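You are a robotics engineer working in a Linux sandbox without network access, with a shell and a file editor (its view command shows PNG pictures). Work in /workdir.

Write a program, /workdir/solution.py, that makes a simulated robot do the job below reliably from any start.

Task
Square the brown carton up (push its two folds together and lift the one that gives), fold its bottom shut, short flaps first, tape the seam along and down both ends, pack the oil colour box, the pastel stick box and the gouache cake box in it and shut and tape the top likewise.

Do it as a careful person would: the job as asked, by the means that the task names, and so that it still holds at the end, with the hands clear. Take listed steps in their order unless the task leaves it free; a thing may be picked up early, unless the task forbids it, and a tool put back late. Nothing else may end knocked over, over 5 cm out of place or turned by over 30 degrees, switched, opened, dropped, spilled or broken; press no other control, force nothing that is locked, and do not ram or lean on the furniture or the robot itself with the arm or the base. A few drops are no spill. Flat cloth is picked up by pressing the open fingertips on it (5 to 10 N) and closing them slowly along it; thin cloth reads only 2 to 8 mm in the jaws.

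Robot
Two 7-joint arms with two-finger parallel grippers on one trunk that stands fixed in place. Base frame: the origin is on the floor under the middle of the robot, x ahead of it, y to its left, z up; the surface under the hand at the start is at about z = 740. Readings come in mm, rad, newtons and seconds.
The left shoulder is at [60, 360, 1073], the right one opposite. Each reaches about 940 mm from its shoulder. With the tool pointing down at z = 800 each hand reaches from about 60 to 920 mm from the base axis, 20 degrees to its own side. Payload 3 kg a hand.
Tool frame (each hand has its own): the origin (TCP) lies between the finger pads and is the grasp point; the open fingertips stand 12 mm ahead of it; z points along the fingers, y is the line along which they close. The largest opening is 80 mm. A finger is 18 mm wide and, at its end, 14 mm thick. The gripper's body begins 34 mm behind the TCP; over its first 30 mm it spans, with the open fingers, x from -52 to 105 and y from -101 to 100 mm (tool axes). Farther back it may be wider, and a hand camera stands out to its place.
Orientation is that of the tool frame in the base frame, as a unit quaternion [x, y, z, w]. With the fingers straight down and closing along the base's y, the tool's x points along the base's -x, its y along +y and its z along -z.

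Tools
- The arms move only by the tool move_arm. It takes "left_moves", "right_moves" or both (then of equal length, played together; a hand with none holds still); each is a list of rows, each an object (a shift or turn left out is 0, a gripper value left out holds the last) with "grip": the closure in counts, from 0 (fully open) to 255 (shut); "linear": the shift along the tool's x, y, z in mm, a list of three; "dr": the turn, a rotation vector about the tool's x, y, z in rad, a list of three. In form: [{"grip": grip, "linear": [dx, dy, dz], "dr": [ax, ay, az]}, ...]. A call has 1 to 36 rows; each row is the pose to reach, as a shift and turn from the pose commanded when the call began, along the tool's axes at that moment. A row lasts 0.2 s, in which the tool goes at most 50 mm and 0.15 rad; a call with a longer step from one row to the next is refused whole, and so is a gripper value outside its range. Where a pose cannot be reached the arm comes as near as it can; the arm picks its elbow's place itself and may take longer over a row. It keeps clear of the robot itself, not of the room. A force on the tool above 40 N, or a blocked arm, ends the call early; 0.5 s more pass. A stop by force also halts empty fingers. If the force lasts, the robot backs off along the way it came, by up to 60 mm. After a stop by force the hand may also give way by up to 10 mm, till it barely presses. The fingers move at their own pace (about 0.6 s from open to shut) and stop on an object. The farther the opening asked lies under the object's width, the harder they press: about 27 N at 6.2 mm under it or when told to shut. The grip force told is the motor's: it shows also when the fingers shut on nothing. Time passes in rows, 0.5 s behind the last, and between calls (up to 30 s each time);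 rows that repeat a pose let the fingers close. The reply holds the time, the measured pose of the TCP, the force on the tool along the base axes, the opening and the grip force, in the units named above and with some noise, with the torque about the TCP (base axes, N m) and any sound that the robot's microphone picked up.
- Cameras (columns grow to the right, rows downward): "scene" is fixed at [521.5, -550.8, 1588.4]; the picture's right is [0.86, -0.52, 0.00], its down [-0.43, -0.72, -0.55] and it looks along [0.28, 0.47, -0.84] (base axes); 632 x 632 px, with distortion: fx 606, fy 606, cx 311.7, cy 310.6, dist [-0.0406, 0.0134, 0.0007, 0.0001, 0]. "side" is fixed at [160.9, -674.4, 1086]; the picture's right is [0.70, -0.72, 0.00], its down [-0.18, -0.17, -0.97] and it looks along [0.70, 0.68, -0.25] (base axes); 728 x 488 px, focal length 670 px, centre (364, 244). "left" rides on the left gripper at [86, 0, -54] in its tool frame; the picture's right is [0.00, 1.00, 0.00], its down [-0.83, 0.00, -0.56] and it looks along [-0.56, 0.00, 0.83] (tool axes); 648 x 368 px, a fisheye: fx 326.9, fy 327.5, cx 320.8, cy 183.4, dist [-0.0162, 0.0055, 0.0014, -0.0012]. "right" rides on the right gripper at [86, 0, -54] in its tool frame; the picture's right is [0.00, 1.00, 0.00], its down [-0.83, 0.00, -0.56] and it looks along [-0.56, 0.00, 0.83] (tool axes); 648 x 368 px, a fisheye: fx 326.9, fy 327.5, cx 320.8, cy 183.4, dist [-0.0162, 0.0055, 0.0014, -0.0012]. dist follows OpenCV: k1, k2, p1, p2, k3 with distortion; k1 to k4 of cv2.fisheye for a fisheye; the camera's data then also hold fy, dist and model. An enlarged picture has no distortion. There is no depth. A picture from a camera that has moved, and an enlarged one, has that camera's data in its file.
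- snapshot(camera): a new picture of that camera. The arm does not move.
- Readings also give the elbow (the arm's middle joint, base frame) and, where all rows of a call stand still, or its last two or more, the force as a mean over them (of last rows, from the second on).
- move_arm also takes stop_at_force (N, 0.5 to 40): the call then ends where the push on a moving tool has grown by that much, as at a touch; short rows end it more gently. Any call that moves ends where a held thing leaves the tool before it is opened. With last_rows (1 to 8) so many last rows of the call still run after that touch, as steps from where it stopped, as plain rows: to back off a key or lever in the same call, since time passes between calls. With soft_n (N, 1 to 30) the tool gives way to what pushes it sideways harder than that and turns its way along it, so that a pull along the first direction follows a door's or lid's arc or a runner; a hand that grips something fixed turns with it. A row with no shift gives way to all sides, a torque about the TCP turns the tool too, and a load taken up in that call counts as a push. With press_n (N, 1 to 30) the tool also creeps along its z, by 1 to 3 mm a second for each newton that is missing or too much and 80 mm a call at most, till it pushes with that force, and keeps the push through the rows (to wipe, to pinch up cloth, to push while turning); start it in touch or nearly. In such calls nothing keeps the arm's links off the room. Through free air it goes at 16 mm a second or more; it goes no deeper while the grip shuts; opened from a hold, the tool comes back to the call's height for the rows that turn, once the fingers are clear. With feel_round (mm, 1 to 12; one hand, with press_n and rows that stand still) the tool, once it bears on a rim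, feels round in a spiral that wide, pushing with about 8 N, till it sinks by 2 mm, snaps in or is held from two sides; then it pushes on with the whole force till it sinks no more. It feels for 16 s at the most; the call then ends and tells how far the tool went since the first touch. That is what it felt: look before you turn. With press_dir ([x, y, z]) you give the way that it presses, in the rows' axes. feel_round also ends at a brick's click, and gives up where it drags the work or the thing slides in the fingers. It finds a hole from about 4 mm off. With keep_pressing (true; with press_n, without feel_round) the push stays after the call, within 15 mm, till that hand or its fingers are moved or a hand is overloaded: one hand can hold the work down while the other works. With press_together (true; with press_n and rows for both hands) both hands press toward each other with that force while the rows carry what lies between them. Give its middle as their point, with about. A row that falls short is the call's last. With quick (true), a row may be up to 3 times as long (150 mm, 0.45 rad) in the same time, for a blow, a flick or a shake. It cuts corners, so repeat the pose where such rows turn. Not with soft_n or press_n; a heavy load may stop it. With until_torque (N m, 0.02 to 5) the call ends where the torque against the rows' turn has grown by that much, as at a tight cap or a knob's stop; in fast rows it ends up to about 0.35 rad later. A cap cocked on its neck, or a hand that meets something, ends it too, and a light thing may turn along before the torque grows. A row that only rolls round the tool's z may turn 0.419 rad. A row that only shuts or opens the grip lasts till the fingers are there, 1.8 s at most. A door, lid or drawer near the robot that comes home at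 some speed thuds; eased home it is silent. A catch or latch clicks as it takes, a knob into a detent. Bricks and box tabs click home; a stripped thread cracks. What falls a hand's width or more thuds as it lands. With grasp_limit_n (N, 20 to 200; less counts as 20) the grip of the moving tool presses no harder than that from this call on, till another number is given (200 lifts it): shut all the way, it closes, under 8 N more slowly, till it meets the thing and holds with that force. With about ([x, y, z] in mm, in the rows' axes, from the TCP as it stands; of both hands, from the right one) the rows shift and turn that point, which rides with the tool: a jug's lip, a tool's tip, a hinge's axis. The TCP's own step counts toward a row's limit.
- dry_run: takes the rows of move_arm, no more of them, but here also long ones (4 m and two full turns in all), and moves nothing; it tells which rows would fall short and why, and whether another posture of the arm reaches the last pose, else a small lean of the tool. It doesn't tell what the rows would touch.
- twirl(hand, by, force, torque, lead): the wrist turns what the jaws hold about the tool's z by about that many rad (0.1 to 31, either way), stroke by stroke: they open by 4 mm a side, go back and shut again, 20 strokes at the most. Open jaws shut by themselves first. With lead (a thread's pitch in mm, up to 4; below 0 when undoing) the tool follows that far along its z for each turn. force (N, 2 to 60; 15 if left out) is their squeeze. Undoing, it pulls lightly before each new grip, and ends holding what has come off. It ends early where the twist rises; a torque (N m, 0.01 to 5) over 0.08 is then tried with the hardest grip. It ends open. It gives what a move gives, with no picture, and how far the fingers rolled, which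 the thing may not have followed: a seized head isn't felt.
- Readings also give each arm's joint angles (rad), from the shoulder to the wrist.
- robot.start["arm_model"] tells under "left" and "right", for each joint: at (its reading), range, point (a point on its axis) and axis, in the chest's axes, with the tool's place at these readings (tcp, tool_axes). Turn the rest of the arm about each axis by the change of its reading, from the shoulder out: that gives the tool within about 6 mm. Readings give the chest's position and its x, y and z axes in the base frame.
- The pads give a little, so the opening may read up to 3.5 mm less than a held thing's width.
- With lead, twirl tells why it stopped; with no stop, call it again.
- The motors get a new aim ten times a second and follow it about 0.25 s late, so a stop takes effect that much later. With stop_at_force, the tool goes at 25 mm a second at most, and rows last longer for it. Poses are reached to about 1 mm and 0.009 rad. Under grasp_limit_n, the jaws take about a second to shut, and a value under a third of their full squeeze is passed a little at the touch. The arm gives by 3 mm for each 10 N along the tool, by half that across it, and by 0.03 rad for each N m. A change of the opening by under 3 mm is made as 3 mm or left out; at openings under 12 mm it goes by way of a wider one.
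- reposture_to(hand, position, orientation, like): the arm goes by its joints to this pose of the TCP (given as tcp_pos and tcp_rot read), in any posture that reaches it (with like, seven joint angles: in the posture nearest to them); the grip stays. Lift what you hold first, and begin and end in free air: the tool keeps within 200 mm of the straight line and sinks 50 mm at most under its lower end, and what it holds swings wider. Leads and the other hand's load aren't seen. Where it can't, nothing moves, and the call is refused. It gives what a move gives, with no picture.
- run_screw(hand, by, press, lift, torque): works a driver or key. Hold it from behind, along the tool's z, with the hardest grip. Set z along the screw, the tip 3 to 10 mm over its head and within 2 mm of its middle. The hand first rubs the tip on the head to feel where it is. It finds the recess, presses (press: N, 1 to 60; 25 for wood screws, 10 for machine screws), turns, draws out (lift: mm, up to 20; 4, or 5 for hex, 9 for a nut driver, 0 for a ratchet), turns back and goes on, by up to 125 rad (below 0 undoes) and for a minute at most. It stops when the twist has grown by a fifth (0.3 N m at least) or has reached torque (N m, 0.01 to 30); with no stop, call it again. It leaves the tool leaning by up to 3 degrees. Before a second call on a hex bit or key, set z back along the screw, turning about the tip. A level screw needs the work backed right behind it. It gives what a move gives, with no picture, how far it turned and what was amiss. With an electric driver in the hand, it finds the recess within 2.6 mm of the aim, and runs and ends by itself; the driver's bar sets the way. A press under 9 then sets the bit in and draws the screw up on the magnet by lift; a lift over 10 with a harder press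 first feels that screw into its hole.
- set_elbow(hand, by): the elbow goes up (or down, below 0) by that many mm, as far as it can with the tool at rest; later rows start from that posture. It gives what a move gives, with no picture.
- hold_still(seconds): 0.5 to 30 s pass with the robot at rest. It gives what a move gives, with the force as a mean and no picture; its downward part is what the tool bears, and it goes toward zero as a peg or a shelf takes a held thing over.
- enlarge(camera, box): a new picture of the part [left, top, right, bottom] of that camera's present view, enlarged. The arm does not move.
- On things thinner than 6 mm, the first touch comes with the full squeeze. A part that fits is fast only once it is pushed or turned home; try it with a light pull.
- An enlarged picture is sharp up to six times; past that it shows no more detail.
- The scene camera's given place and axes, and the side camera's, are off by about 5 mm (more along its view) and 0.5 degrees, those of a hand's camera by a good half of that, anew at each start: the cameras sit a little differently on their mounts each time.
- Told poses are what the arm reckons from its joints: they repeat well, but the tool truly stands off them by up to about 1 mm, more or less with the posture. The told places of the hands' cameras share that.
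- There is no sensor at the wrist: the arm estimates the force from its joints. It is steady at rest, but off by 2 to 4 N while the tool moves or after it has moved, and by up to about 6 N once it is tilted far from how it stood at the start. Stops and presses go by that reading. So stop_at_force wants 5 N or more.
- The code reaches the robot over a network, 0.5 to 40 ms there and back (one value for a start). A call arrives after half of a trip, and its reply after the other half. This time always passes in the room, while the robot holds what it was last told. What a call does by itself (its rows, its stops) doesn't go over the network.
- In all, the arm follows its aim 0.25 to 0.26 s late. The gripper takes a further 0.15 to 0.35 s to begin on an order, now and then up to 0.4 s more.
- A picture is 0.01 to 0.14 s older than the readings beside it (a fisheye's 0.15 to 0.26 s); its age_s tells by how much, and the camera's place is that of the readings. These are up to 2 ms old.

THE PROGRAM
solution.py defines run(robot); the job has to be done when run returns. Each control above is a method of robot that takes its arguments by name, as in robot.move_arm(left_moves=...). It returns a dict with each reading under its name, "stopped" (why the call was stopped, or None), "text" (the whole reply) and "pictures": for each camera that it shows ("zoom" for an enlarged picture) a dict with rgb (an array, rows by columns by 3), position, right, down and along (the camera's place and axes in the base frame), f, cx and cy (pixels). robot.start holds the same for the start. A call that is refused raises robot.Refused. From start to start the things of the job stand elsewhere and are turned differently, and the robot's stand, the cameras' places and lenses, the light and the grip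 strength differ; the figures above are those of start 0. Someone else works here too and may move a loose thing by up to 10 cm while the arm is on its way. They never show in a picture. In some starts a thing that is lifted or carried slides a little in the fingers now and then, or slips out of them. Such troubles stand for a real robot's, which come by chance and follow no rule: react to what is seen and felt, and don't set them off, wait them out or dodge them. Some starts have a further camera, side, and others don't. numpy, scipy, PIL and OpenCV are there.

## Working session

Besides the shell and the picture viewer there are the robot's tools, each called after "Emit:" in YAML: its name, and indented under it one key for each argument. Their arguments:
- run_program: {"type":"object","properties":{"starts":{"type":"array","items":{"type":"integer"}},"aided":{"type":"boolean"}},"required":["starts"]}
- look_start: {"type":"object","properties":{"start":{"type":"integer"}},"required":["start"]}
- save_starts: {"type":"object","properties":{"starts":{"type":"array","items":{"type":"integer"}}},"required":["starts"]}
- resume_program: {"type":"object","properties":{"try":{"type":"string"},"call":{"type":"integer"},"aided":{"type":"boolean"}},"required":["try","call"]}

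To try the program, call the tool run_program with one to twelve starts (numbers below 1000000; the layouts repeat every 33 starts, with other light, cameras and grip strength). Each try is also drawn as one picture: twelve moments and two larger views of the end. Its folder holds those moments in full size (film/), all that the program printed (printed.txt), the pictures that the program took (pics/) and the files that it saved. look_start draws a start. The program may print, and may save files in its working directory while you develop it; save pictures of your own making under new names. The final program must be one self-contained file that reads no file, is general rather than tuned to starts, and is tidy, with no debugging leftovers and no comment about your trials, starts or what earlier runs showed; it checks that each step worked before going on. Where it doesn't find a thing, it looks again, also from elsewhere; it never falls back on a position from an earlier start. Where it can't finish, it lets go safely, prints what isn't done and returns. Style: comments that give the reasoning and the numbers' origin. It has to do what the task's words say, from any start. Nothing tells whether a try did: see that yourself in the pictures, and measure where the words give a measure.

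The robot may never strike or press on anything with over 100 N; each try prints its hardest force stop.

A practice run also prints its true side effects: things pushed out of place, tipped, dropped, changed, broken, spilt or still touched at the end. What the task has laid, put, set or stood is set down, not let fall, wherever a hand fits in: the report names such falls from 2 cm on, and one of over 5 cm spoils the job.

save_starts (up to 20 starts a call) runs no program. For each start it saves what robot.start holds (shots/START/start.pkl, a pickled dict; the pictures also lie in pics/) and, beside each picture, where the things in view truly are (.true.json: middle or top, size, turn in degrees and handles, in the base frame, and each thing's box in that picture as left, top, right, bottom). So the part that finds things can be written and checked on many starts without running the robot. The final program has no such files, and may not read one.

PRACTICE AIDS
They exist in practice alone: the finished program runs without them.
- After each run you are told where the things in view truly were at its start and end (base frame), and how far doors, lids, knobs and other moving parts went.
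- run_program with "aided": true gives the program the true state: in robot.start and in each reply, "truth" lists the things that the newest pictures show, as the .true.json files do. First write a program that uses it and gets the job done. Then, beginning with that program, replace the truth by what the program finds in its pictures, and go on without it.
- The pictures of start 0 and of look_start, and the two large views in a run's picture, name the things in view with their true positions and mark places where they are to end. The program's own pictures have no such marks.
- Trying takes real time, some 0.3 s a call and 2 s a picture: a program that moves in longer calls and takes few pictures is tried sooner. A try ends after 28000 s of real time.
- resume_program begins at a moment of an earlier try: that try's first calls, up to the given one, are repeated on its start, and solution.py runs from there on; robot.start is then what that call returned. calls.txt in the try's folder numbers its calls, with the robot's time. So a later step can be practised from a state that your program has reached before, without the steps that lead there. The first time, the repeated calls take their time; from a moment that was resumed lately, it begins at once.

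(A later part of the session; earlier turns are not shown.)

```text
truly, at the start (base frame, mm): brown carton middle [612.0, -112.0, 742.0], turned -97.0 degrees; oil colour box middle [552.0, 205.0, 755.0], turned -77.0 degrees; brown carton inside top [570.0, -107.0, 818.0], turned -97.0 degrees; pastel stick box middle [641.0, 96.0, 753.0], turned -90.0 degrees; gouache cake box middle [676.0, 244.0, 751.0], turned -163.0 degrees; brown carton back top flap middle [678.0, -272.0, 751.0], turned to 0.0 degrees (shut 90.0, open 0.0); brown carton back wall middle [593.0, -261.0, 751.0], turned to 178.0 degrees (shut 90.0, open 0.0); brown carton right top flap middle [670.0, -306.0, 744.0], turned to -0.0 degrees (shut 90.0, open 0.0); brown carton right wall middle [588.0, -296.0, 744.0], turned to 2.0 degrees (shut 90.0, open 0.0); brown carton front top flap middle [698.0, -123.0, 742.0], turned to 0.0 degrees (shut 90.0, open 0.0); brown carton left top flap middle [698.0, -88.0, 748.0], turned to 0.0 degrees (shut 90.0, open 0.0); brown carton left wall middle [616.0, -77.0, 748.0], turned to 2.0 degrees (shut 90.0, open 0.0); brown carton back bottom flap middle [507.0, -250.0, 751.0], turned to 0.0 degrees (shut 90.0, open 0.0); brown carton right bottom flap middle [506.0, -285.0, 744.0], turned to -0.0 degrees (shut 90.0, open 0.0); brown carton front bottom flap middle [526.0, -101.0, 742.0], turned to 0.0 degrees (shut 90.0, open 0.0); brown carton left bottom flap middle [535.0, -67.0, 748.0], turned to 0.0 degrees (shut 90.0, open 0.0)
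truly, at the end (base frame, mm): brown carton middle [637.0, 57.0, 790.0], turned -6.0 degrees; oil colour box middle [633.0, -20.0, 758.0], turned -96.0 degrees; brown carton inside top [629.0, -20.0, 748.0], turned -6.0 degrees; pastel stick box middle [633.0, -20.0, 786.0], turned -97.0 degrees; gouache cake box middle [631.0, -21.0, 810.0], turned 84.0 degrees; red tape gun middle [652.0, -465.0, 769.0], turned 9.0 degrees; brown carton back top flap middle [627.0, -58.0, 838.0], turned to 90.3 degrees (shut 90.0, open 0.0); brown carton back wall middle [623.0, -96.0, 790.0], turned to 90.9 degrees (shut 90.0, open 0.0)
truly, parts that move: brown carton back top flap turns from 90 (shut) to 0 (open) degrees: 0 at the start, -51.6 to 90.3 on the way, 90.3 at the end; brown carton back wall turns from 90 (shut) to 0 (open) degrees: 178 at the start, 47.2 to 178 on the way, 90.9 at the end; brown carton right top flap turns from 90 (shut) to 0 (open) degrees: -0 at the start, -0 to 116.6 on the way, 90 at the end; brown carton right wall turns from 90 (shut) to 0 (open) degrees: 2 at the start, 2 to 132.8 on the way, 89.1 at the end; brown carton front top flap turns from 90 (shut) to 0 (open) degrees: 0 at the start, -52.6 to 90.3 on the way, 90.3 at the end; brown carton left top flap turns from 90 (shut) to 0 (open) degrees: 0 at the start, 0 to 116.4 on the way, 90 at the end; brown carton left wall turns from 90 (shut) to 0 (open) degrees: 2 at the start, 2 to 132.8 on the way, 89.1 at the end; brown carton back bottom flap turns from 90 (shut) to 0 (open) degrees: 0 at the start, -2 to 90.3 on the way, 90 at the end
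The carton is packed, shut and taped.

start 528: the program ran to its end; ended at 856 s after 503 calls; force stops 0; side effects: none; picture: runs/097_start528/film.png
truly, at the start (base frame, mm): brown carton middle [725.0, -85.0, 742.0], turned -90.0 degrees; oil colour box middle [642.0, 235.0, 755.0], turned -177.0 degrees; brown carton inside top [683.0, -85.0, 818.0], turned -90.0 degrees; pastel stick box middle [711.0, 65.0, 753.0], turned 12.0 degrees; gouache cake box middle [904.0, 115.0, 751.0], turned 130.0 degrees; brown carton back bottom flap middle [639.0, -235.0, 751.0], turned to 0.0 degrees (shut 90.0, open 0.0); brown carton right bottom flap middle [643.0, -270.0, 744.0], turned to -0.0 degrees (shut 90.0, open 0.0); brown carton back wall middle [725.0, -235.0, 751.0], turned to 178.0 degrees (shut 90.0, open 0.0); brown carton right wall middle [725.0, -270.0, 744.0], turned to 2.0 degrees (shut 90.0, open 0.0); brown carton front bottom flap middle [639.0, -85.0, 742.0], turned to 0.0 degrees (shut 90.0, open 0.0); red tape gun middle [754.0, -466.0, 769.0], turned 10.0 degrees; brown carton left bottom flap middle [643.0, -50.0, 748.0], turned to 0.0 degrees (shut 90.0, open 0.0); brown carton right top flap middle [807.0, -270.0, 744.0], turned to -0.0 degrees (shut 90.0, open 0.0); brown carton back top flap middle [811.0, -235.0, 751.0], turned to 0.0 degrees (shut 90.0, open 0.0); brown carton left wall middle [725.0, -50.0, 748.0], turned to 2.0 degrees (shut 90.0, open 0.0); brown carton front top flap middle [811.0, -85.0, 742.0], turned to 0.0 degrees (shut 90.0, open 0.0)
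truly, at the end (base frame, mm): brown carton middle [679.0, 26.0, 790.0], turned -6.0 degrees; oil colour box middle [673.0, -51.0, 758.0], turned -96.0 degrees; brown carton inside top [671.0, -50.0, 748.0], turned -6.0 degrees; pastel stick box middle [672.0, -50.0, 786.0], turned 84.0 degrees; gouache cake box middle [672.0, -52.0, 810.0], turned -96.0 degrees; brown carton back top flap middle [671.0, -89.0, 838.0], turned to 90.3 degrees (shut 90.0, open 0.0); brown carton back wall middle [666.0, -127.0, 790.0], turned to 91.6 degrees (shut 90.0, open 0.0); red tape gun middle [752.0, -460.0, 769.0], turned 9.0 degrees; brown carton left top flap middle [600.0, -42.0, 834.0], turned to 90.0 degrees (shut 90.0, open 0.0)
truly, parts that move: brown carton back bottom flap turns from 90 (shut) to 0 (open) degrees: 0 at the start, -1.9 to 90.3 on the way, 90 at the end; brown carton right bottom flap turns from 90 (shut) to 0 (open) degrees: -0 at the start, -0 to 118.5 on the way, 89.7 at the end; brown carton back wall turns from 90 (shut) to 0 (open) degrees: 178 at the start, 47 to 178 on the way, 91.6 at the end; brown carton right wall turns from 90 (shut) to 0 (open) degrees: 2 at the start, 2 to 133 on the way, 88.4 at the end; brown carton front bottom flap turns from 90 (shut) to 0 (open) degrees: 0 at the start, -3.9 to 90.3 on the way, 90 at the end; brown carton left bottom flap turns from 90 (shut) to 0 (open) degrees: 0 at the start, 0 to 117.1 on the way, 89.7 at the end; brown carton right top flap turns from 90 (shut) to 0 (open) degrees: -0 at the start, -0 to 112.3 on the way, 90 at the end; brown carton back top flap turns from 90 (shut) to 0 (open) degrees: 0 at the start, -52.7 to 90.3 on the way, 90.3 at the end
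The carton is packed, shut and taped.

start 529: the program ran to its end; ended at 1514 s after 867 calls; force stops 0; side effects: none; picture: runs/097_start529/film.png
truly, at the start (base frame, mm): brown carton middle [645.0, -214.0, 742.0], turned -109.0 degrees; oil colour box middle [681.0, 11.0, 755.0], turned 5.0 degrees; brown carton inside top [606.0, -200.0, 818.0], turned -109.0 degrees; pastel stick box middle [616.0, 128.0, 753.0], turned 62.0 degrees; gouache cake box middle [829.0, 64.0, 751.0], turned -12.0 degrees; brown carton back bottom flap middle [515.0, -328.0, 751.0], turned to 0.0 degrees (shut 90.0, open 0.0); brown carton back wall middle [596.0, -356.0, 751.0], turned to 178.0 degrees (shut 90.0, open 0.0); brown carton front bottom flap middle [564.0, -186.0, 742.0], turned to 0.0 degrees (shut 90.0, open 0.0); brown carton right bottom flap middle [507.0, -362.0, 744.0], turned to -0.0 degrees (shut 90.0, open 0.0); brown carton left bottom flap middle [579.0, -154.0, 748.0], turned to 0.0 degrees (shut 90.0, open 0.0); brown carton right wall middle [585.0, -389.0, 744.0], turned to 2.0 degrees (shut 90.0, open 0.0); brown carton left wall middle [657.0, -181.0, 748.0], turned to 2.0 degrees (shut 90.0, open 0.0); brown carton back top flap middle [678.0, -384.0, 751.0], turned to 0.0 degrees (shut 90.0, open 0.0); brown carton right top flap middle [663.0, -416.0, 744.0], turned to -0.0 degrees (shut 90.0, open 0.0); brown carton front top flap middle [727.0, -243.0, 742.0], turned to 0.0 degrees (shut 90.0, open 0.0); brown carton left top flap middle [735.0, -208.0, 748.0], turned to 0.0 degrees (shut 90.0, open 0.0)
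truly, at the end (base frame, mm): brown carton middle [649.0, 175.0, 790.0], turned -6.0 degrees; oil colour box middle [640.0, 98.0, 758.0], turned -96.0 degrees; brown carton inside top [641.0, 99.0, 748.0], turned -6.0 degrees; pastel stick box middle [641.0, 100.0, 786.0], turned -96.0 degrees; gouache cake box middle [638.0, 99.0, 810.0], turned 84.0 degrees; red tape gun middle [651.0, -565.0, 769.0], turned 3.0 degrees; brown carton front top flap middle [645.0, 137.0, 838.0], turned to 90.3 degrees (shut 90.0, open 0.0); brown carton left top flap middle [568.0, 107.0, 834.0], turned to 90.0 degrees (shut 90.0, open 0.0); brown carton left wall middle [530.0, 111.0, 790.0], turned to 89.2 degrees (shut 90.0, open 0.0); brown carton back top flap middle [638.0, 60.0, 838.0], turned to 90.3 degrees (shut 90.0, open 0.0); brown carton right top flap middle [715.0, 90.0, 834.0], turned to 90.0 degrees (shut 90.0, open 0.0)
truly, parts that move: brown carton back bottom flap turns from 90 (shut) to 0 (open) degrees: 0 at the start, -2 to 90.3 on the way, 90 at the end; brown carton back wall turns from 90 (shut) to 0 (open) degrees: 178 at the start, 46.5 to 178 on the way, 90.8 at the end; brown carton front bottom flap turns from 90 (shut) to 0 (open) degrees: 0 at the start, -5.9 to 90.3 on the way, 90 at the end; brown carton right bottom flap turns from 90 (shut) to 0 (open) degrees: -0 at the start, -0 to 120.2 on the way, 89.7 at the end; brown carton left bottom flap turns from 90 (shut) to 0 (open) degrees: 0 at the start, 0 to 118.1 on the way, 89.7 at the end; brown carton right wall turns from 90 (shut) to 0 (open) degrees: 2 at the start, 2 to 133.5 on the way, 89.2 at the end; brown carton left wall turns from 90 (shut) to 0 (open) degrees: 2 at the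 start, 2 to 133.5 on the way, 89.2 at the end; brown carton back top flap turns from 90 (shut) to 0 (open) degrees: 0 at the start, -52.5 to 90.3 on the way, 90.3 at the end
The oil colour box slipped from the left hand.
The gun slipped from the right hand.
While shutting and taping its top: the right hand is empty
While shutting and taping its top: no tape came off the roll
The gun slipped from the right hand.
While shutting and taping its top: the right hand is empty
The carton is packed, shut and taped.

start 530: the program ran to its end; ended at 969 s after 572 calls; force stops 0; side effects: none; picture: runs/097_start530/film.png
truly, at the start (base frame, mm): brown carton middle [690.0, -93.0, 742.0], turned -100.0 degrees; oil colour box middle [614.0, 274.0, 755.0], turned 22.0 degrees; brown carton inside top [649.0, -86.0, 818.0], turned -100.0 degrees; pastel stick box middle [545.0, 151.0, 753.0], turned 154.0 degrees; gouache cake box middle [718.0, 131.0, 751.0], turned -65.0 degrees; brown carton back bottom flap middle [580.0, -226.0, 751.0], turned to 0.0 degrees (shut 90.0, open 0.0); brown carton right bottom flap middle [578.0, -262.0, 744.0], turned to -0.0 degrees (shut 90.0, open 0.0); brown carton back wall middle [665.0, -241.0, 751.0], turned to 178.0 degrees (shut 90.0, open 0.0); brown carton front bottom flap middle [605.0, -79.0, 742.0], turned to 0.0 degrees (shut 90.0, open 0.0); brown carton right wall middle [659.0, -276.0, 744.0], turned to 2.0 degrees (shut 90.0, open 0.0); brown carton left bottom flap middle [615.0, -45.0, 748.0], turned to 0.0 degrees (shut 90.0, open 0.0); brown carton left wall middle [696.0, -58.0, 748.0], turned to 2.0 degrees (shut 90.0, open 0.0); brown carton back top flap middle [750.0, -255.0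, 751.0], turned to 0.0 degrees (shut 90.0, open 0.0); brown carton right top flap middle [740.0, -289.0, 744.0], turned to -0.0 degrees (shut 90.0, open 0.0); brown carton front top flap middle [775.0, -108.0, 742.0], turned to 0.0 degrees (shut 90.0, open 0.0); brown carton left top flap middle [777.0, -72.0, 748.0], turned to 0.0 degrees (shut 90.0, open 0.0)
truly, at the end (base frame, mm): brown carton middle [624.0, -97.0, 790.0], turned 174.0 degrees; oil colour box middle [633.0, -20.0, 758.0], turned -96.0 degrees; brown carton inside top [632.0, -20.0, 748.0], turned 174.0 degrees; pastel stick box middle [633.0, -19.0, 786.0], turned 84.0 degrees; gouache cake box middle [633.0, -19.0, 810.0], turned 85.0 degrees; red tape gun middle [652.0, -465.0, 769.0], turned 8.0 degrees; brown carton front top flap middle [628.0, -59.0, 838.0], turned to 90.3 degrees (shut 90.0, open 0.0)
truly, parts that move: brown carton back bottom flap turns from 90 (shut) to 0 (open) degrees: 0 at the start, -1.9 to 90.3 on the way, 90 at the end; brown carton right bottom flap turns from 90 (shut) to 0 (open) degrees: -0 at the start, -0 to 120.7 on the way, 89.7 at the end; brown carton back wall turns from 90 (shut) to 0 (open) degrees: 178 at the start, 47.2 to 178 on the way, 90.7 at the end; brown carton front bottom flap turns from 90 (shut) to 0 (open) degrees: 0 at the start, -7.8 to 90.3 on the way, 90 at the end; brown carton right wall turns from 90 (shut) to 0 (open) degrees: 2 at the start, 2 to 132.8 on the way, 89.3 at the end; brown carton left bottom flap turns from 90 (shut) to 0 (open) degrees: 0 at the start, 0 to 117.5 on the way, 89.7 at the end; brown carton left wall turns from 90 (shut) to 0 (open) degrees: 2 at the start, 2 to 132.8 on the way, 89.3 at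 the end; brown carton back top flap turns from 90 (shut) to 0 (open) degrees: 0 at the start, -52.6 to 90.3 on the way, 90.3 at the end
The carton is packed, shut and taped.

start 531: the program ran to its end; ended at 1333 s after 783 calls; force stops 0; side effects: none; picture: runs/097_start531/film.png
truly, at the start (base frame, mm): brown carton middle [709.0, -65.0, 742.0], turned -76.0 degrees; oil colour box middle [543.0, 157.0, 755.0], turned -82.0 degrees; brown carton inside top [668.0, -75.0, 818.0], turned -76.0 degrees; pastel stick box middle [639.0, 182.0, 753.0], turned -90.0 degrees; gouache cake box middle [828.0, 144.0, 751.0], turned -128.0 degrees; brown carton back bottom flap middle [661.0, -231.0, 751.0], turned to 0.0 degrees (shut 90.0, open 0.0); brown carton right bottom flap middle [673.0, -264.0, 744.0], turned to -0.0 degrees (shut 90.0, open 0.0); brown carton back wall middle [744.0, -211.0, 751.0], turned to 178.0 degrees (shut 90.0, open 0.0); brown carton right wall middle [753.0, -245.0, 744.0], turned to 2.0 degrees (shut 90.0, open 0.0); brown carton front bottom flap middle [625.0, -85.0, 742.0], turned to 0.0 degrees (shut 90.0, open 0.0); brown carton left bottom flap middle [621.0, -50.0, 748.0], turned to 0.0 degrees (shut 90.0, open 0.0); brown carton left wall middle [701.0, -31.0, 748.0], turned to 2.0 degrees (shut 90.0, open 0.0); red tape gun middle [654.0, -416.0, 769.0], turned 10.0 degrees; brown carton back top flap middle [828.0, -190.0, 751.0], turned to 0.0 degrees (shut 90.0, open 0.0); brown carton right top flap middle [833.0, -225.0, 744.0], turned to -0.0 degrees (shut 90.0, open 0.0); brown carton front top flap middle [793.0, -45.0, 742.0], turned to 0.0 degrees (shut 90.0, open 0.0)
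truly, at the end (base frame, mm): brown carton middle [637.0, 57.0, 790.0], turned -6.0 degrees; oil colour box middle [631.0, -20.0, 758.0], turned -96.0 degrees; brown carton inside top [629.0, -20.0, 748.0], turned -6.0 degrees; pastel stick box middle [631.0, -18.0, 786.0], turned -96.0 degrees; gouache cake box middle [631.0, -19.0, 810.0], turned 83.0 degrees; red tape gun middle [656.0, -411.0, 769.0], turned 10.0 degrees; brown carton back top flap middle [627.0, -59.0, 838.0], turned to 90.3 degrees (shut 90.0, open 0.0); brown carton back wall middle [623.0, -96.0, 790.0], turned to 90.8 degrees (shut 90.0, open 0.0)
truly, parts that move: brown carton back bottom flap turns from 90 (shut) to 0 (open) degrees: 0 at the start, -2 to 90.3 on the way, 90 at the end; brown carton right bottom flap turns from 90 (shut) to 0 (open) degrees: -0 at the start, -0 to 121 on the way, 89.7 at the end; brown carton back wall turns from 90 (shut) to 0 (open) degrees: 178 at the start, 46.5 to 178 on the way, 90.8 at the end; brown carton right wall turns from 90 (shut) to 0 (open) degrees: 2 at the start, 2 to 133.5 on the way, 89.2 at the end; brown carton front bottom flap turns from 90 (shut) to 0 (open) degrees: 0 at the start, -3.8 to 90.3 on the way, 90 at the end; brown carton left bottom flap turns from 90 (shut) to 0 (open) degrees: 0 at the start, 0 to 115 on the way, 89.7 at the end; brown carton left wall turns from 90 (shut) to 0 (open) degrees: 2 at the start, 2 to 133.5 on the way, 89.2 at the end; brown carton back top flap turns from 90 (shut) to 0 (open) degrees: 0 at the start, -51.8 to 90.3 on the way, 90.3 at the end
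The gun slipped from the right hand.
While shutting and taping its bottom: the right hand is empty
The pastel stick box slipped from the left hand.
The carton is packed, shut and taped.

start 532: the program ran to its end; ended at 1172 s after 671 calls; force stops 0; side effects: none; picture: runs/097_start532/film.png
truly, at the start (base frame, mm): brown carton middle [748.0, -246.0, 742.0], turned -88.0 degrees; oil colour box middle [674.0, 104.0, 755.0], turned -21.0 degrees; brown carton inside top [706.0, -248.0, 818.0], turned -88.0 degrees; pastel stick box middle [668.0, -43.0, 753.0], turned 79.0 degrees; gouache cake box middle [866.0, 40.0, 751.0], turned -47.0 degrees; brown carton back bottom flap middle [668.0, -399.0, 751.0], turned to 0.0 degrees (shut 90.0, open 0.0); brown carton right bottom flap middle [673.0, -434.0, 744.0], turned to -0.0 degrees (shut 90.0, open 0.0); brown carton front bottom flap middle [662.0, -250.0, 742.0], turned to 0.0 degrees (shut 90.0, open 0.0); brown carton left bottom flap middle [665.0, -214.0, 748.0], turned to 0.0 degrees (shut 90.0, open 0.0); brown carton back wall middle [754.0, -396.0, 751.0], turned to 178.0 degrees (shut 90.0, open 0.0); brown carton right wall middle [755.0, -431.0, 744.0], turned to 2.0 degrees (shut 90.0, open 0.0); brown carton left wall middle [747.0, -211.0, 748.0], turned to 2.0 degrees (shut 90.0, open 0.0); red tape gun middle [704.0, -616.0, 769.0], turned 10.0 degrees; brown carton back top flap middle [840.0, -393.0, 751.0], turned to 0.0 degrees (shut 90.0, open 0.0); brown carton right top flap middle [838.0, -428.0, 744.0], turned to -0.0 degrees (shut 90.0, open 0.0); brown carton front top flap middle [835.0, -243.0, 742.0], turned to 0.0 degrees (shut 90.0, open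 0.0)
truly, at the end (base frame, mm): brown carton middle [637.0, 56.0, 790.0], turned -6.0 degrees; oil colour box middle [627.0, -21.0, 758.0], turned -96.0 degrees; brown carton inside top [629.0, -20.0, 748.0], turned -6.0 degrees; pastel stick box middle [628.0, -22.0, 786.0], turned -96.0 degrees; gouache cake box middle [627.0, -19.0, 810.0], turned 86.0 degrees; brown carton back top flap middle [626.0, -59.0, 838.0], turned to 90.3 degrees (shut 90.0, open 0.0); brown carton back wall middle [622.0, -97.0, 790.0], turned to 90.3 degrees (shut 90.0, open 0.0)
truly, parts that move: brown carton back bottom flap turns from 90 (shut) to 0 (open) degrees: 0 at the start, -1.9 to 90.3 on the way, 90 at the end; brown carton right bottom flap turns from 90 (shut) to 0 (open) degrees: -0 at the start, -0 to 117.7 on the way, 89.7 at the end; brown carton front bottom flap turns from 90 (shut) to 0 (open) degrees: 0 at the start, -5.7 to 90.3 on the way, 90 at the end; brown carton left bottom flap turns from 90 (shut) to 0 (open) degrees: 0 at the start, 0 to 118.8 on the way, 89.7 at the end; brown carton back wall turns from 90 (shut) to 0 (open) degrees: 178 at the start, 47.2 to 178 on the way, 90.3 at the end; brown carton right wall turns from 90 (shut) to 0 (open) degrees: 2 at the start, 2 to 132.8 on the way, 89.7 at the end; brown carton left wall turns from 90 (shut) to 0 (open) degrees: 2 at the start, 2 to 132.8 on the way, 89.7 at the end; brown carton back top flap turns from 90 (shut) to 0 (open) degrees: 0 at the start, -53.3 to 90.3 on the way, 90.3 at the end
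The carton is packed, shut and taped.

start 533: the program ran to its end; ended at 1120 s after 651 calls; force stops 0; side effects: none; picture: runs/097_start533/film.png
truly, at the start (base frame, mm): brown carton middle [650.0, -128.0, 742.0], turned -78.0 degrees; oil colour box middle [539.0, 123.0, 755.0], turned 127.0 degrees; brown carton inside top [608.0, -136.0, 818.0], turned -78.0 degrees; pastel stick box middle [676.0, 222.0, 753.0], turned -74.0 degrees; gouache cake box middle [747.0, 88.0, 751.0], turned -171.0 degrees; brown carton back bottom flap middle [595.0, -292.0, 751.0], turned to 0.0 degrees (shut 90.0, open 0.0); brown carton front bottom flap middle [565.0, -145.0, 742.0], turned to 0.0 degrees (shut 90.0, open 0.0); brown carton left bottom flap middle [562.0, -110.0, 748.0], turned to 0.0 degrees (shut 90.0, open 0.0); brown carton right bottom flap middle [606.0, -326.0, 744.0], turned to -0.0 degrees (shut 90.0, open 0.0); brown carton back wall middle [680.0, -275.0, 751.0], turned to 178.0 degrees (shut 90.0, open 0.0); brown carton left wall middle [643.0, -93.0, 748.0], turned to 2.0 degrees (shut 90.0, open 0.0); brown carton right wall middle [687.0, -309.0, 744.0], turned to 2.0 degrees (shut 90.0, open 0.0); brown carton left top flap middle [723.0, -77.0, 748.0], turned to 0.0 degrees (shut 90.0, open 0.0); red tape gun middle [654.0, -466.0, 769.0], turned 10.0 degrees; brown carton back top flap middle [764.0, -257.0, 751.0], turned to 0.0 degrees (shut 90.0, open 0.0); brown carton front top flap middle [734.0, -111.0, 742.0], turned to 0.0 degrees (shut 90.0, open 0.0)
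truly, at the end (base frame, mm): brown carton middle [634.0, 58.0, 790.0], turned -6.0 degrees; oil colour box middle [628.0, -20.0, 758.0], turned 84.0 degrees; brown carton inside top [626.0, -19.0, 748.0], turned -6.0 degrees; pastel stick box middle [628.0, -21.0, 786.0], turned -99.0 degrees; gouache cake box middle [628.0, -20.0, 810.0], turned 84.0 degrees; red tape gun middle [650.0, -468.0, 769.0], turned 4.0 degrees; brown carton back top flap middle [625.0, -58.0, 838.0], turned to 90.3 degrees (shut 90.0, open 0.0); brown carton back wall middle [621.0, -96.0, 790.0], turned to 91.3 degrees (shut 90.0, open 0.0)
truly, parts that move: brown carton back bottom flap turns from 90 (shut) to 0 (open) degrees: 0 at the start, -1.8 to 90.3 on the way, 90 at the end; brown carton front bottom flap turns from 90 (shut) to 0 (open) degrees: 0 at the start, -6 to 90.3 on the way, 90 at the end; brown carton left bottom flap turns from 90 (shut) to 0 (open) degrees: 0 at the start, 0 to 116.9 on the way, 89.7 at the end; brown carton right bottom flap turns from 90 (shut) to 0 (open) degrees: -0 at the start, -0 to 118.8 on the way, 89.7 at the end; brown carton back wall turns from 90 (shut) to 0 (open) degrees: 178 at the start, 47.2 to 178 on the way, 91.3 at the end; brown carton left wall turns from 90 (shut) to 0 (open) degrees: 2 at the start, 2 to 132.8 on the way, 88.7 at the end; brown carton right wall turns from 90 (shut) to 0 (open) degrees: 2 at the start, 2 to 132.8 on the way, 88.7 at the end; brown carton left top flap turns from 90 (shut) to 0 (open) degrees: 0 at the start, 0 to 118.7 on the way, 90 at the end
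The carton is packed, shut and taped.

start 534: the program ran to its end; ended at 859 s after 493 calls; force stops 0; side effects: none; picture: runs/097_start534/film.png
truly, at the start (base frame, mm): brown carton middle [755.0, -257.0, 742.0], turned -109.0 degrees; oil colour box middle [607.0, -19.0, 755.0], turned 79.0 degrees; brown carton inside top [715.0, -243.0, 818.0], turned -109.0 degrees; pastel stick box middle [733.0, -44.0, 753.0], turned -80.0 degrees; gouache cake box middle [719.0, 120.0, 751.0], turned 103.0 degrees; brown carton back bottom flap middle [624.0, -371.0, 751.0], turned to 0.0 degrees (shut 90.0, open 0.0); brown carton right bottom flap middle [617.0, -405.0, 744.0], turned to -0.0 degrees (shut 90.0, open 0.0); brown carton back wall middle [706.0, -399.0, 751.0], turned to 178.0 degrees (shut 90.0, open 0.0); brown carton right wall middle [695.0, -432.0, 744.0], turned to 2.0 degrees (shut 90.0, open 0.0); brown carton front bottom flap middle [673.0, -229.0, 742.0], turned to 0.0 degrees (shut 90.0, open 0.0); brown carton left bottom flap middle [688.0, -197.0, 748.0], turned to 0.0 degrees (shut 90.0, open 0.0); brown carton back top flap middle [788.0, -427.0, 751.0], turned to 0.0 degrees (shut 90.0, open 0.0); brown carton right top flap middle [773.0, -459.0, 744.0], turned to -0.0 degrees (shut 90.0, open 0.0); brown carton left wall middle [766.0, -224.0, 748.0], turned to 2.0 degrees (shut 90.0, open 0.0); red tape gun middle [754.0, -616.0, 769.0], turned 10.0 degrees; brown carton front top flap middle [836.0, -285.0, 742.0], turned to 0.0 degrees (shut 90.0, open 0.0)
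truly, at the end (base frame, mm): brown carton middle [673.0, 26.0, 790.0], turned -6.0 degrees; oil colour box middle [660.0, -53.0, 758.0], turned 84.0 degrees; brown carton inside top [665.0, -51.0, 748.0], turned -6.0 degrees; pastel stick box middle [661.0, -53.0, 786.0], turned 84.0 degrees; gouache cake box middle [661.0, -54.0, 810.0], turned -96.0 degrees; brown carton back top flap middle [662.0, -89.0, 838.0], turned to 90.3 degrees (shut 90.0, open 0.0); brown carton back wall middle [658.0, -127.0, 790.0], turned to 90.4 degrees (shut 90.0, open 0.0); brown carton left top flap middle [592.0, -43.0, 834.0], turned to 90.0 degrees (shut 90.0, open 0.0)
truly, parts that move: brown carton back bottom flap turns from 90 (shut) to 0 (open) degrees: 0 at the start, -1.8 to 90.3 on the way, 90 at the end; brown carton right bottom flap turns from 90 (shut) to 0 (open) degrees: -0 at the start, -0 to 120.3 on the way, 89.7 at the end; brown carton back wall turns from 90 (shut) to 0 (open) degrees: 178 at the start, 47.3 to 178 on the way, 90.4 at the end; brown carton right wall turns from 90 (shut) to 0 (open) degrees: 2 at the start, 2 to 132.7 on the way, 89.6 at the end; brown carton front bottom flap turns from 90 (shut) to 0 (open) degrees: 0 at the start, -2.9 to 90.3 on the way, 90 at the end; brown carton left bottom flap turns from 90 (shut) to 0 (open) degrees: 0 at the start, 0 to 115.2 on the way, 89.7 at the end; brown carton back top flap turns from 90 (shut) to 0 (open) degrees: 0 at the start, -51.7 to 90.3 on the way, 90.3 at the end; brown carton right top flap turns from 90 (shut) to 0 (open) degrees: -0 at the start, -0 to 118.4 on the way, 90 at the end
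The carton is packed, shut and taped.

start 535: the program ran to its end; ended at 1181 s after 680 calls; force stops 0; side effects: none; picture: runs/097_start535/film.png
truly, at the start (base frame, mm): brown carton middle [652.0, -186.0, 742.0], turned -86.0 degrees; oil colour box middle [529.0, 72.0, 755.0], turned 93.0 degrees; brown carton inside top [610.0, -189.0, 818.0], turned -86.0 degrees; pastel stick box middle [651.0, -5.0, 753.0], turned 14.0 degrees; gouache cake box middle [826.0, -15.0, 751.0], turned -111.0 degrees; brown carton back bottom flap middle [576.0, -342.0, 751.0], turned to 0.0 degrees (shut 90.0, open 0.0); brown carton back wall middle [662.0, -336.0, 751.0], turned to 178.0 degrees (shut 90.0, open 0.0); brown carton front bottom flap middle [566.0, -192.0, 742.0], turned to 0.0 degrees (shut 90.0, open 0.0); brown carton left bottom flap middle [567.0, -157.0, 748.0], turned to 0.0 degrees (shut 90.0, open 0.0); brown carton left wall middle [649.0, -151.0, 748.0], turned to 2.0 degrees (shut 90.0, open 0.0); brown carton back top flap middle [748.0, -330.0, 751.0], turned to 0.0 degrees (shut 90.0, open 0.0); brown carton front top flap middle [738.0, -180.0, 742.0], turned to 0.0 degrees (shut 90.0, open 0.0); brown carton left top flap middle [732.0, -145.0, 748.0], turned to 0.0 degrees (shut 90.0, open 0.0); red tape gun middle [654.0, -616.0, 769.0], turned 10.0 degrees
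truly, at the end (base frame, mm): brown carton middle [635.0, 57.0, 790.0], turned -6.0 degrees; oil colour box middle [630.0, -21.0, 758.0], turned 84.0 degrees; brown carton inside top [627.0, -20.0, 748.0], turned -6.0 degrees; pastel stick box middle [630.0, -20.0, 786.0], turned -96.0 degrees; gouache cake box middle [629.0, -21.0, 810.0], turned -92.0 degrees; brown carton back top flap middle [626.0, -58.0, 838.0], turned to 90.3 degrees (shut 90.0, open 0.0); brown carton back wall middle [622.0, -96.0, 790.0], turned to 91.0 degrees (shut 90.0, open 0.0); red tape gun middle [649.0, -613.0, 769.0], turned 5.0 degrees
truly, parts that move: brown carton back bottom flap turns from 90 (shut) to 0 (open) degrees: 0 at the start, -1.9 to 90.3 on the way, 90 at the end; brown carton back wall turns from 90 (shut) to 0 (open) degrees: 178 at the start, 47.4 to 178 on the way, 91 at the end; brown carton front bottom flap turns from 90 (shut) to 0 (open) degrees: 0 at the start, -6.1 to 90.3 on the way, 90 at the end; brown carton left bottom flap turns from 90 (shut) to 0 (open) degrees: 0 at the start, 0 to 118.8 on the way, 89.7 at the end; brown carton left wall turns from 90 (shut) to 0 (open) degrees: 2 at the start, 2 to 132.6 on the way, 89 at the end; brown carton back top flap turns from 90 (shut) to 0 (open) degrees: 0 at the start, -52.1 to 90.3 on the way, 90.3 at the end; brown carton front top flap turns from 90 (shut) to 0 (open) degrees: 0 at the start, -53 to 90.3 on the way, 90.3 at the end; brown carton left top flap turns from 90 (shut) to 0 (open) degrees: 0 at the start, 0 to 120.6 on the way, 90 at the end
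The carton is packed, shut and taped.
```

```bash
cd /workdir; mkdir -p tmp/src_097 && cp src/* tmp/src_097/ 2>/dev/null; cp solution.py tmp/final_097.py; ls runs/097_start525/pics | head -20; grep -n "not all things" -B62 -A3 src/b_eyes.py
```

```text
000_left.json
000_left.png
000_right.json
000_right.png
000_scene.json
000_scene.png
000_side.json
000_side.png
004_left.json
004_left.png
005_right.json
005_right.png
009_left.json
009_left.png
010_right.json
010_right.png
014_left.json
014_left.png
015_right.json
015_right.png
1-
2-
3-class Eyes:
4-    """Takes the hands' cameras to where they see well, and finds things in their pictures."""
5-    BENCH = (vec(720, -50), (300, 720))       # middle and reach of all that the arms can get at
6-    VANTAGES = ((0, 0), (40, 20), (60, -30))  # how much higher and farther out a look at the carton is tried again
7-    SUPPORTED = 0.44                          # a shape in its right place has over 0.6, in a wrong one under 0.3
8-
9-    def __init__(self, robot, arms):
10-        self.robot, self.arms = robot, arms
11-        self.cameras = {hand: Camera() for hand in HANDS}
12-
13-    def shoot(self, *hands):
14-        self.arms.rest()                      # a picture is up to 0.26 s old, and the arm lags by as much
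15-        return [View(self.robot.snapshot(camera=hand)['pictures'][hand], self.arms.opening(hand), self.cameras[hand])
16-                for hand in hands]
17-
18-    def overview(self, hands=HANDS, shift=0.0):
19-        """Three views of the bench for each hand, from above the tallest thing on it and turned three ways."""
20-        arms, views = self.arms, []
21-        arms.move({hand: [(arms.aim[hand][0] * vec(1, 1, 0) + 1120 * UP, None)] for hand in hands})
22-        for x, y, z, yaw in ((520, 170, 1100, 55), (470, 320, 1180, 0), (640, 170, 1080, -90)):
23-            arms.travel_together({hand: (vec(x + shift, -90 + OUTWARD[hand] * y, z + abs(shift)),
24-                                         OUTWARD[hand] * yaw, 0) for hand in hands}, opening=80)
25-            views += self.shoot(*hands)
26-        arms.park(*hands)
27-        return views
28-
29-    def survey(self):
30-        """The bench's front edge and left end, the flat carton, the gun and the boxes."""
31-        for shift in (0, 40, -40):
32-            views = self.overview(shift=shift)
33-            for camera in self.cameras.values():
34-                camera.cast = learn_cast([view for view in views if view.camera is camera])
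35-            flat, gun = find_flat(views), find_gun(views, *self.BENCH)
36-            boxes = {name: find_box(views, name, *self.BENCH) for name in BOXES}
37-            if flat is not None and gun and all(boxes.values()):
38-                calibrate(views, flat, gun, boxes)
39-                return *find_rims(views), self.middle_of(flat), gun, boxes
40:        raise Trouble('not all things were found on the bench')
41-
42-    def search(self, what, hand, find):
43-        """Looks from where the hand is, then from 120 higher, then all over the bench."""
```

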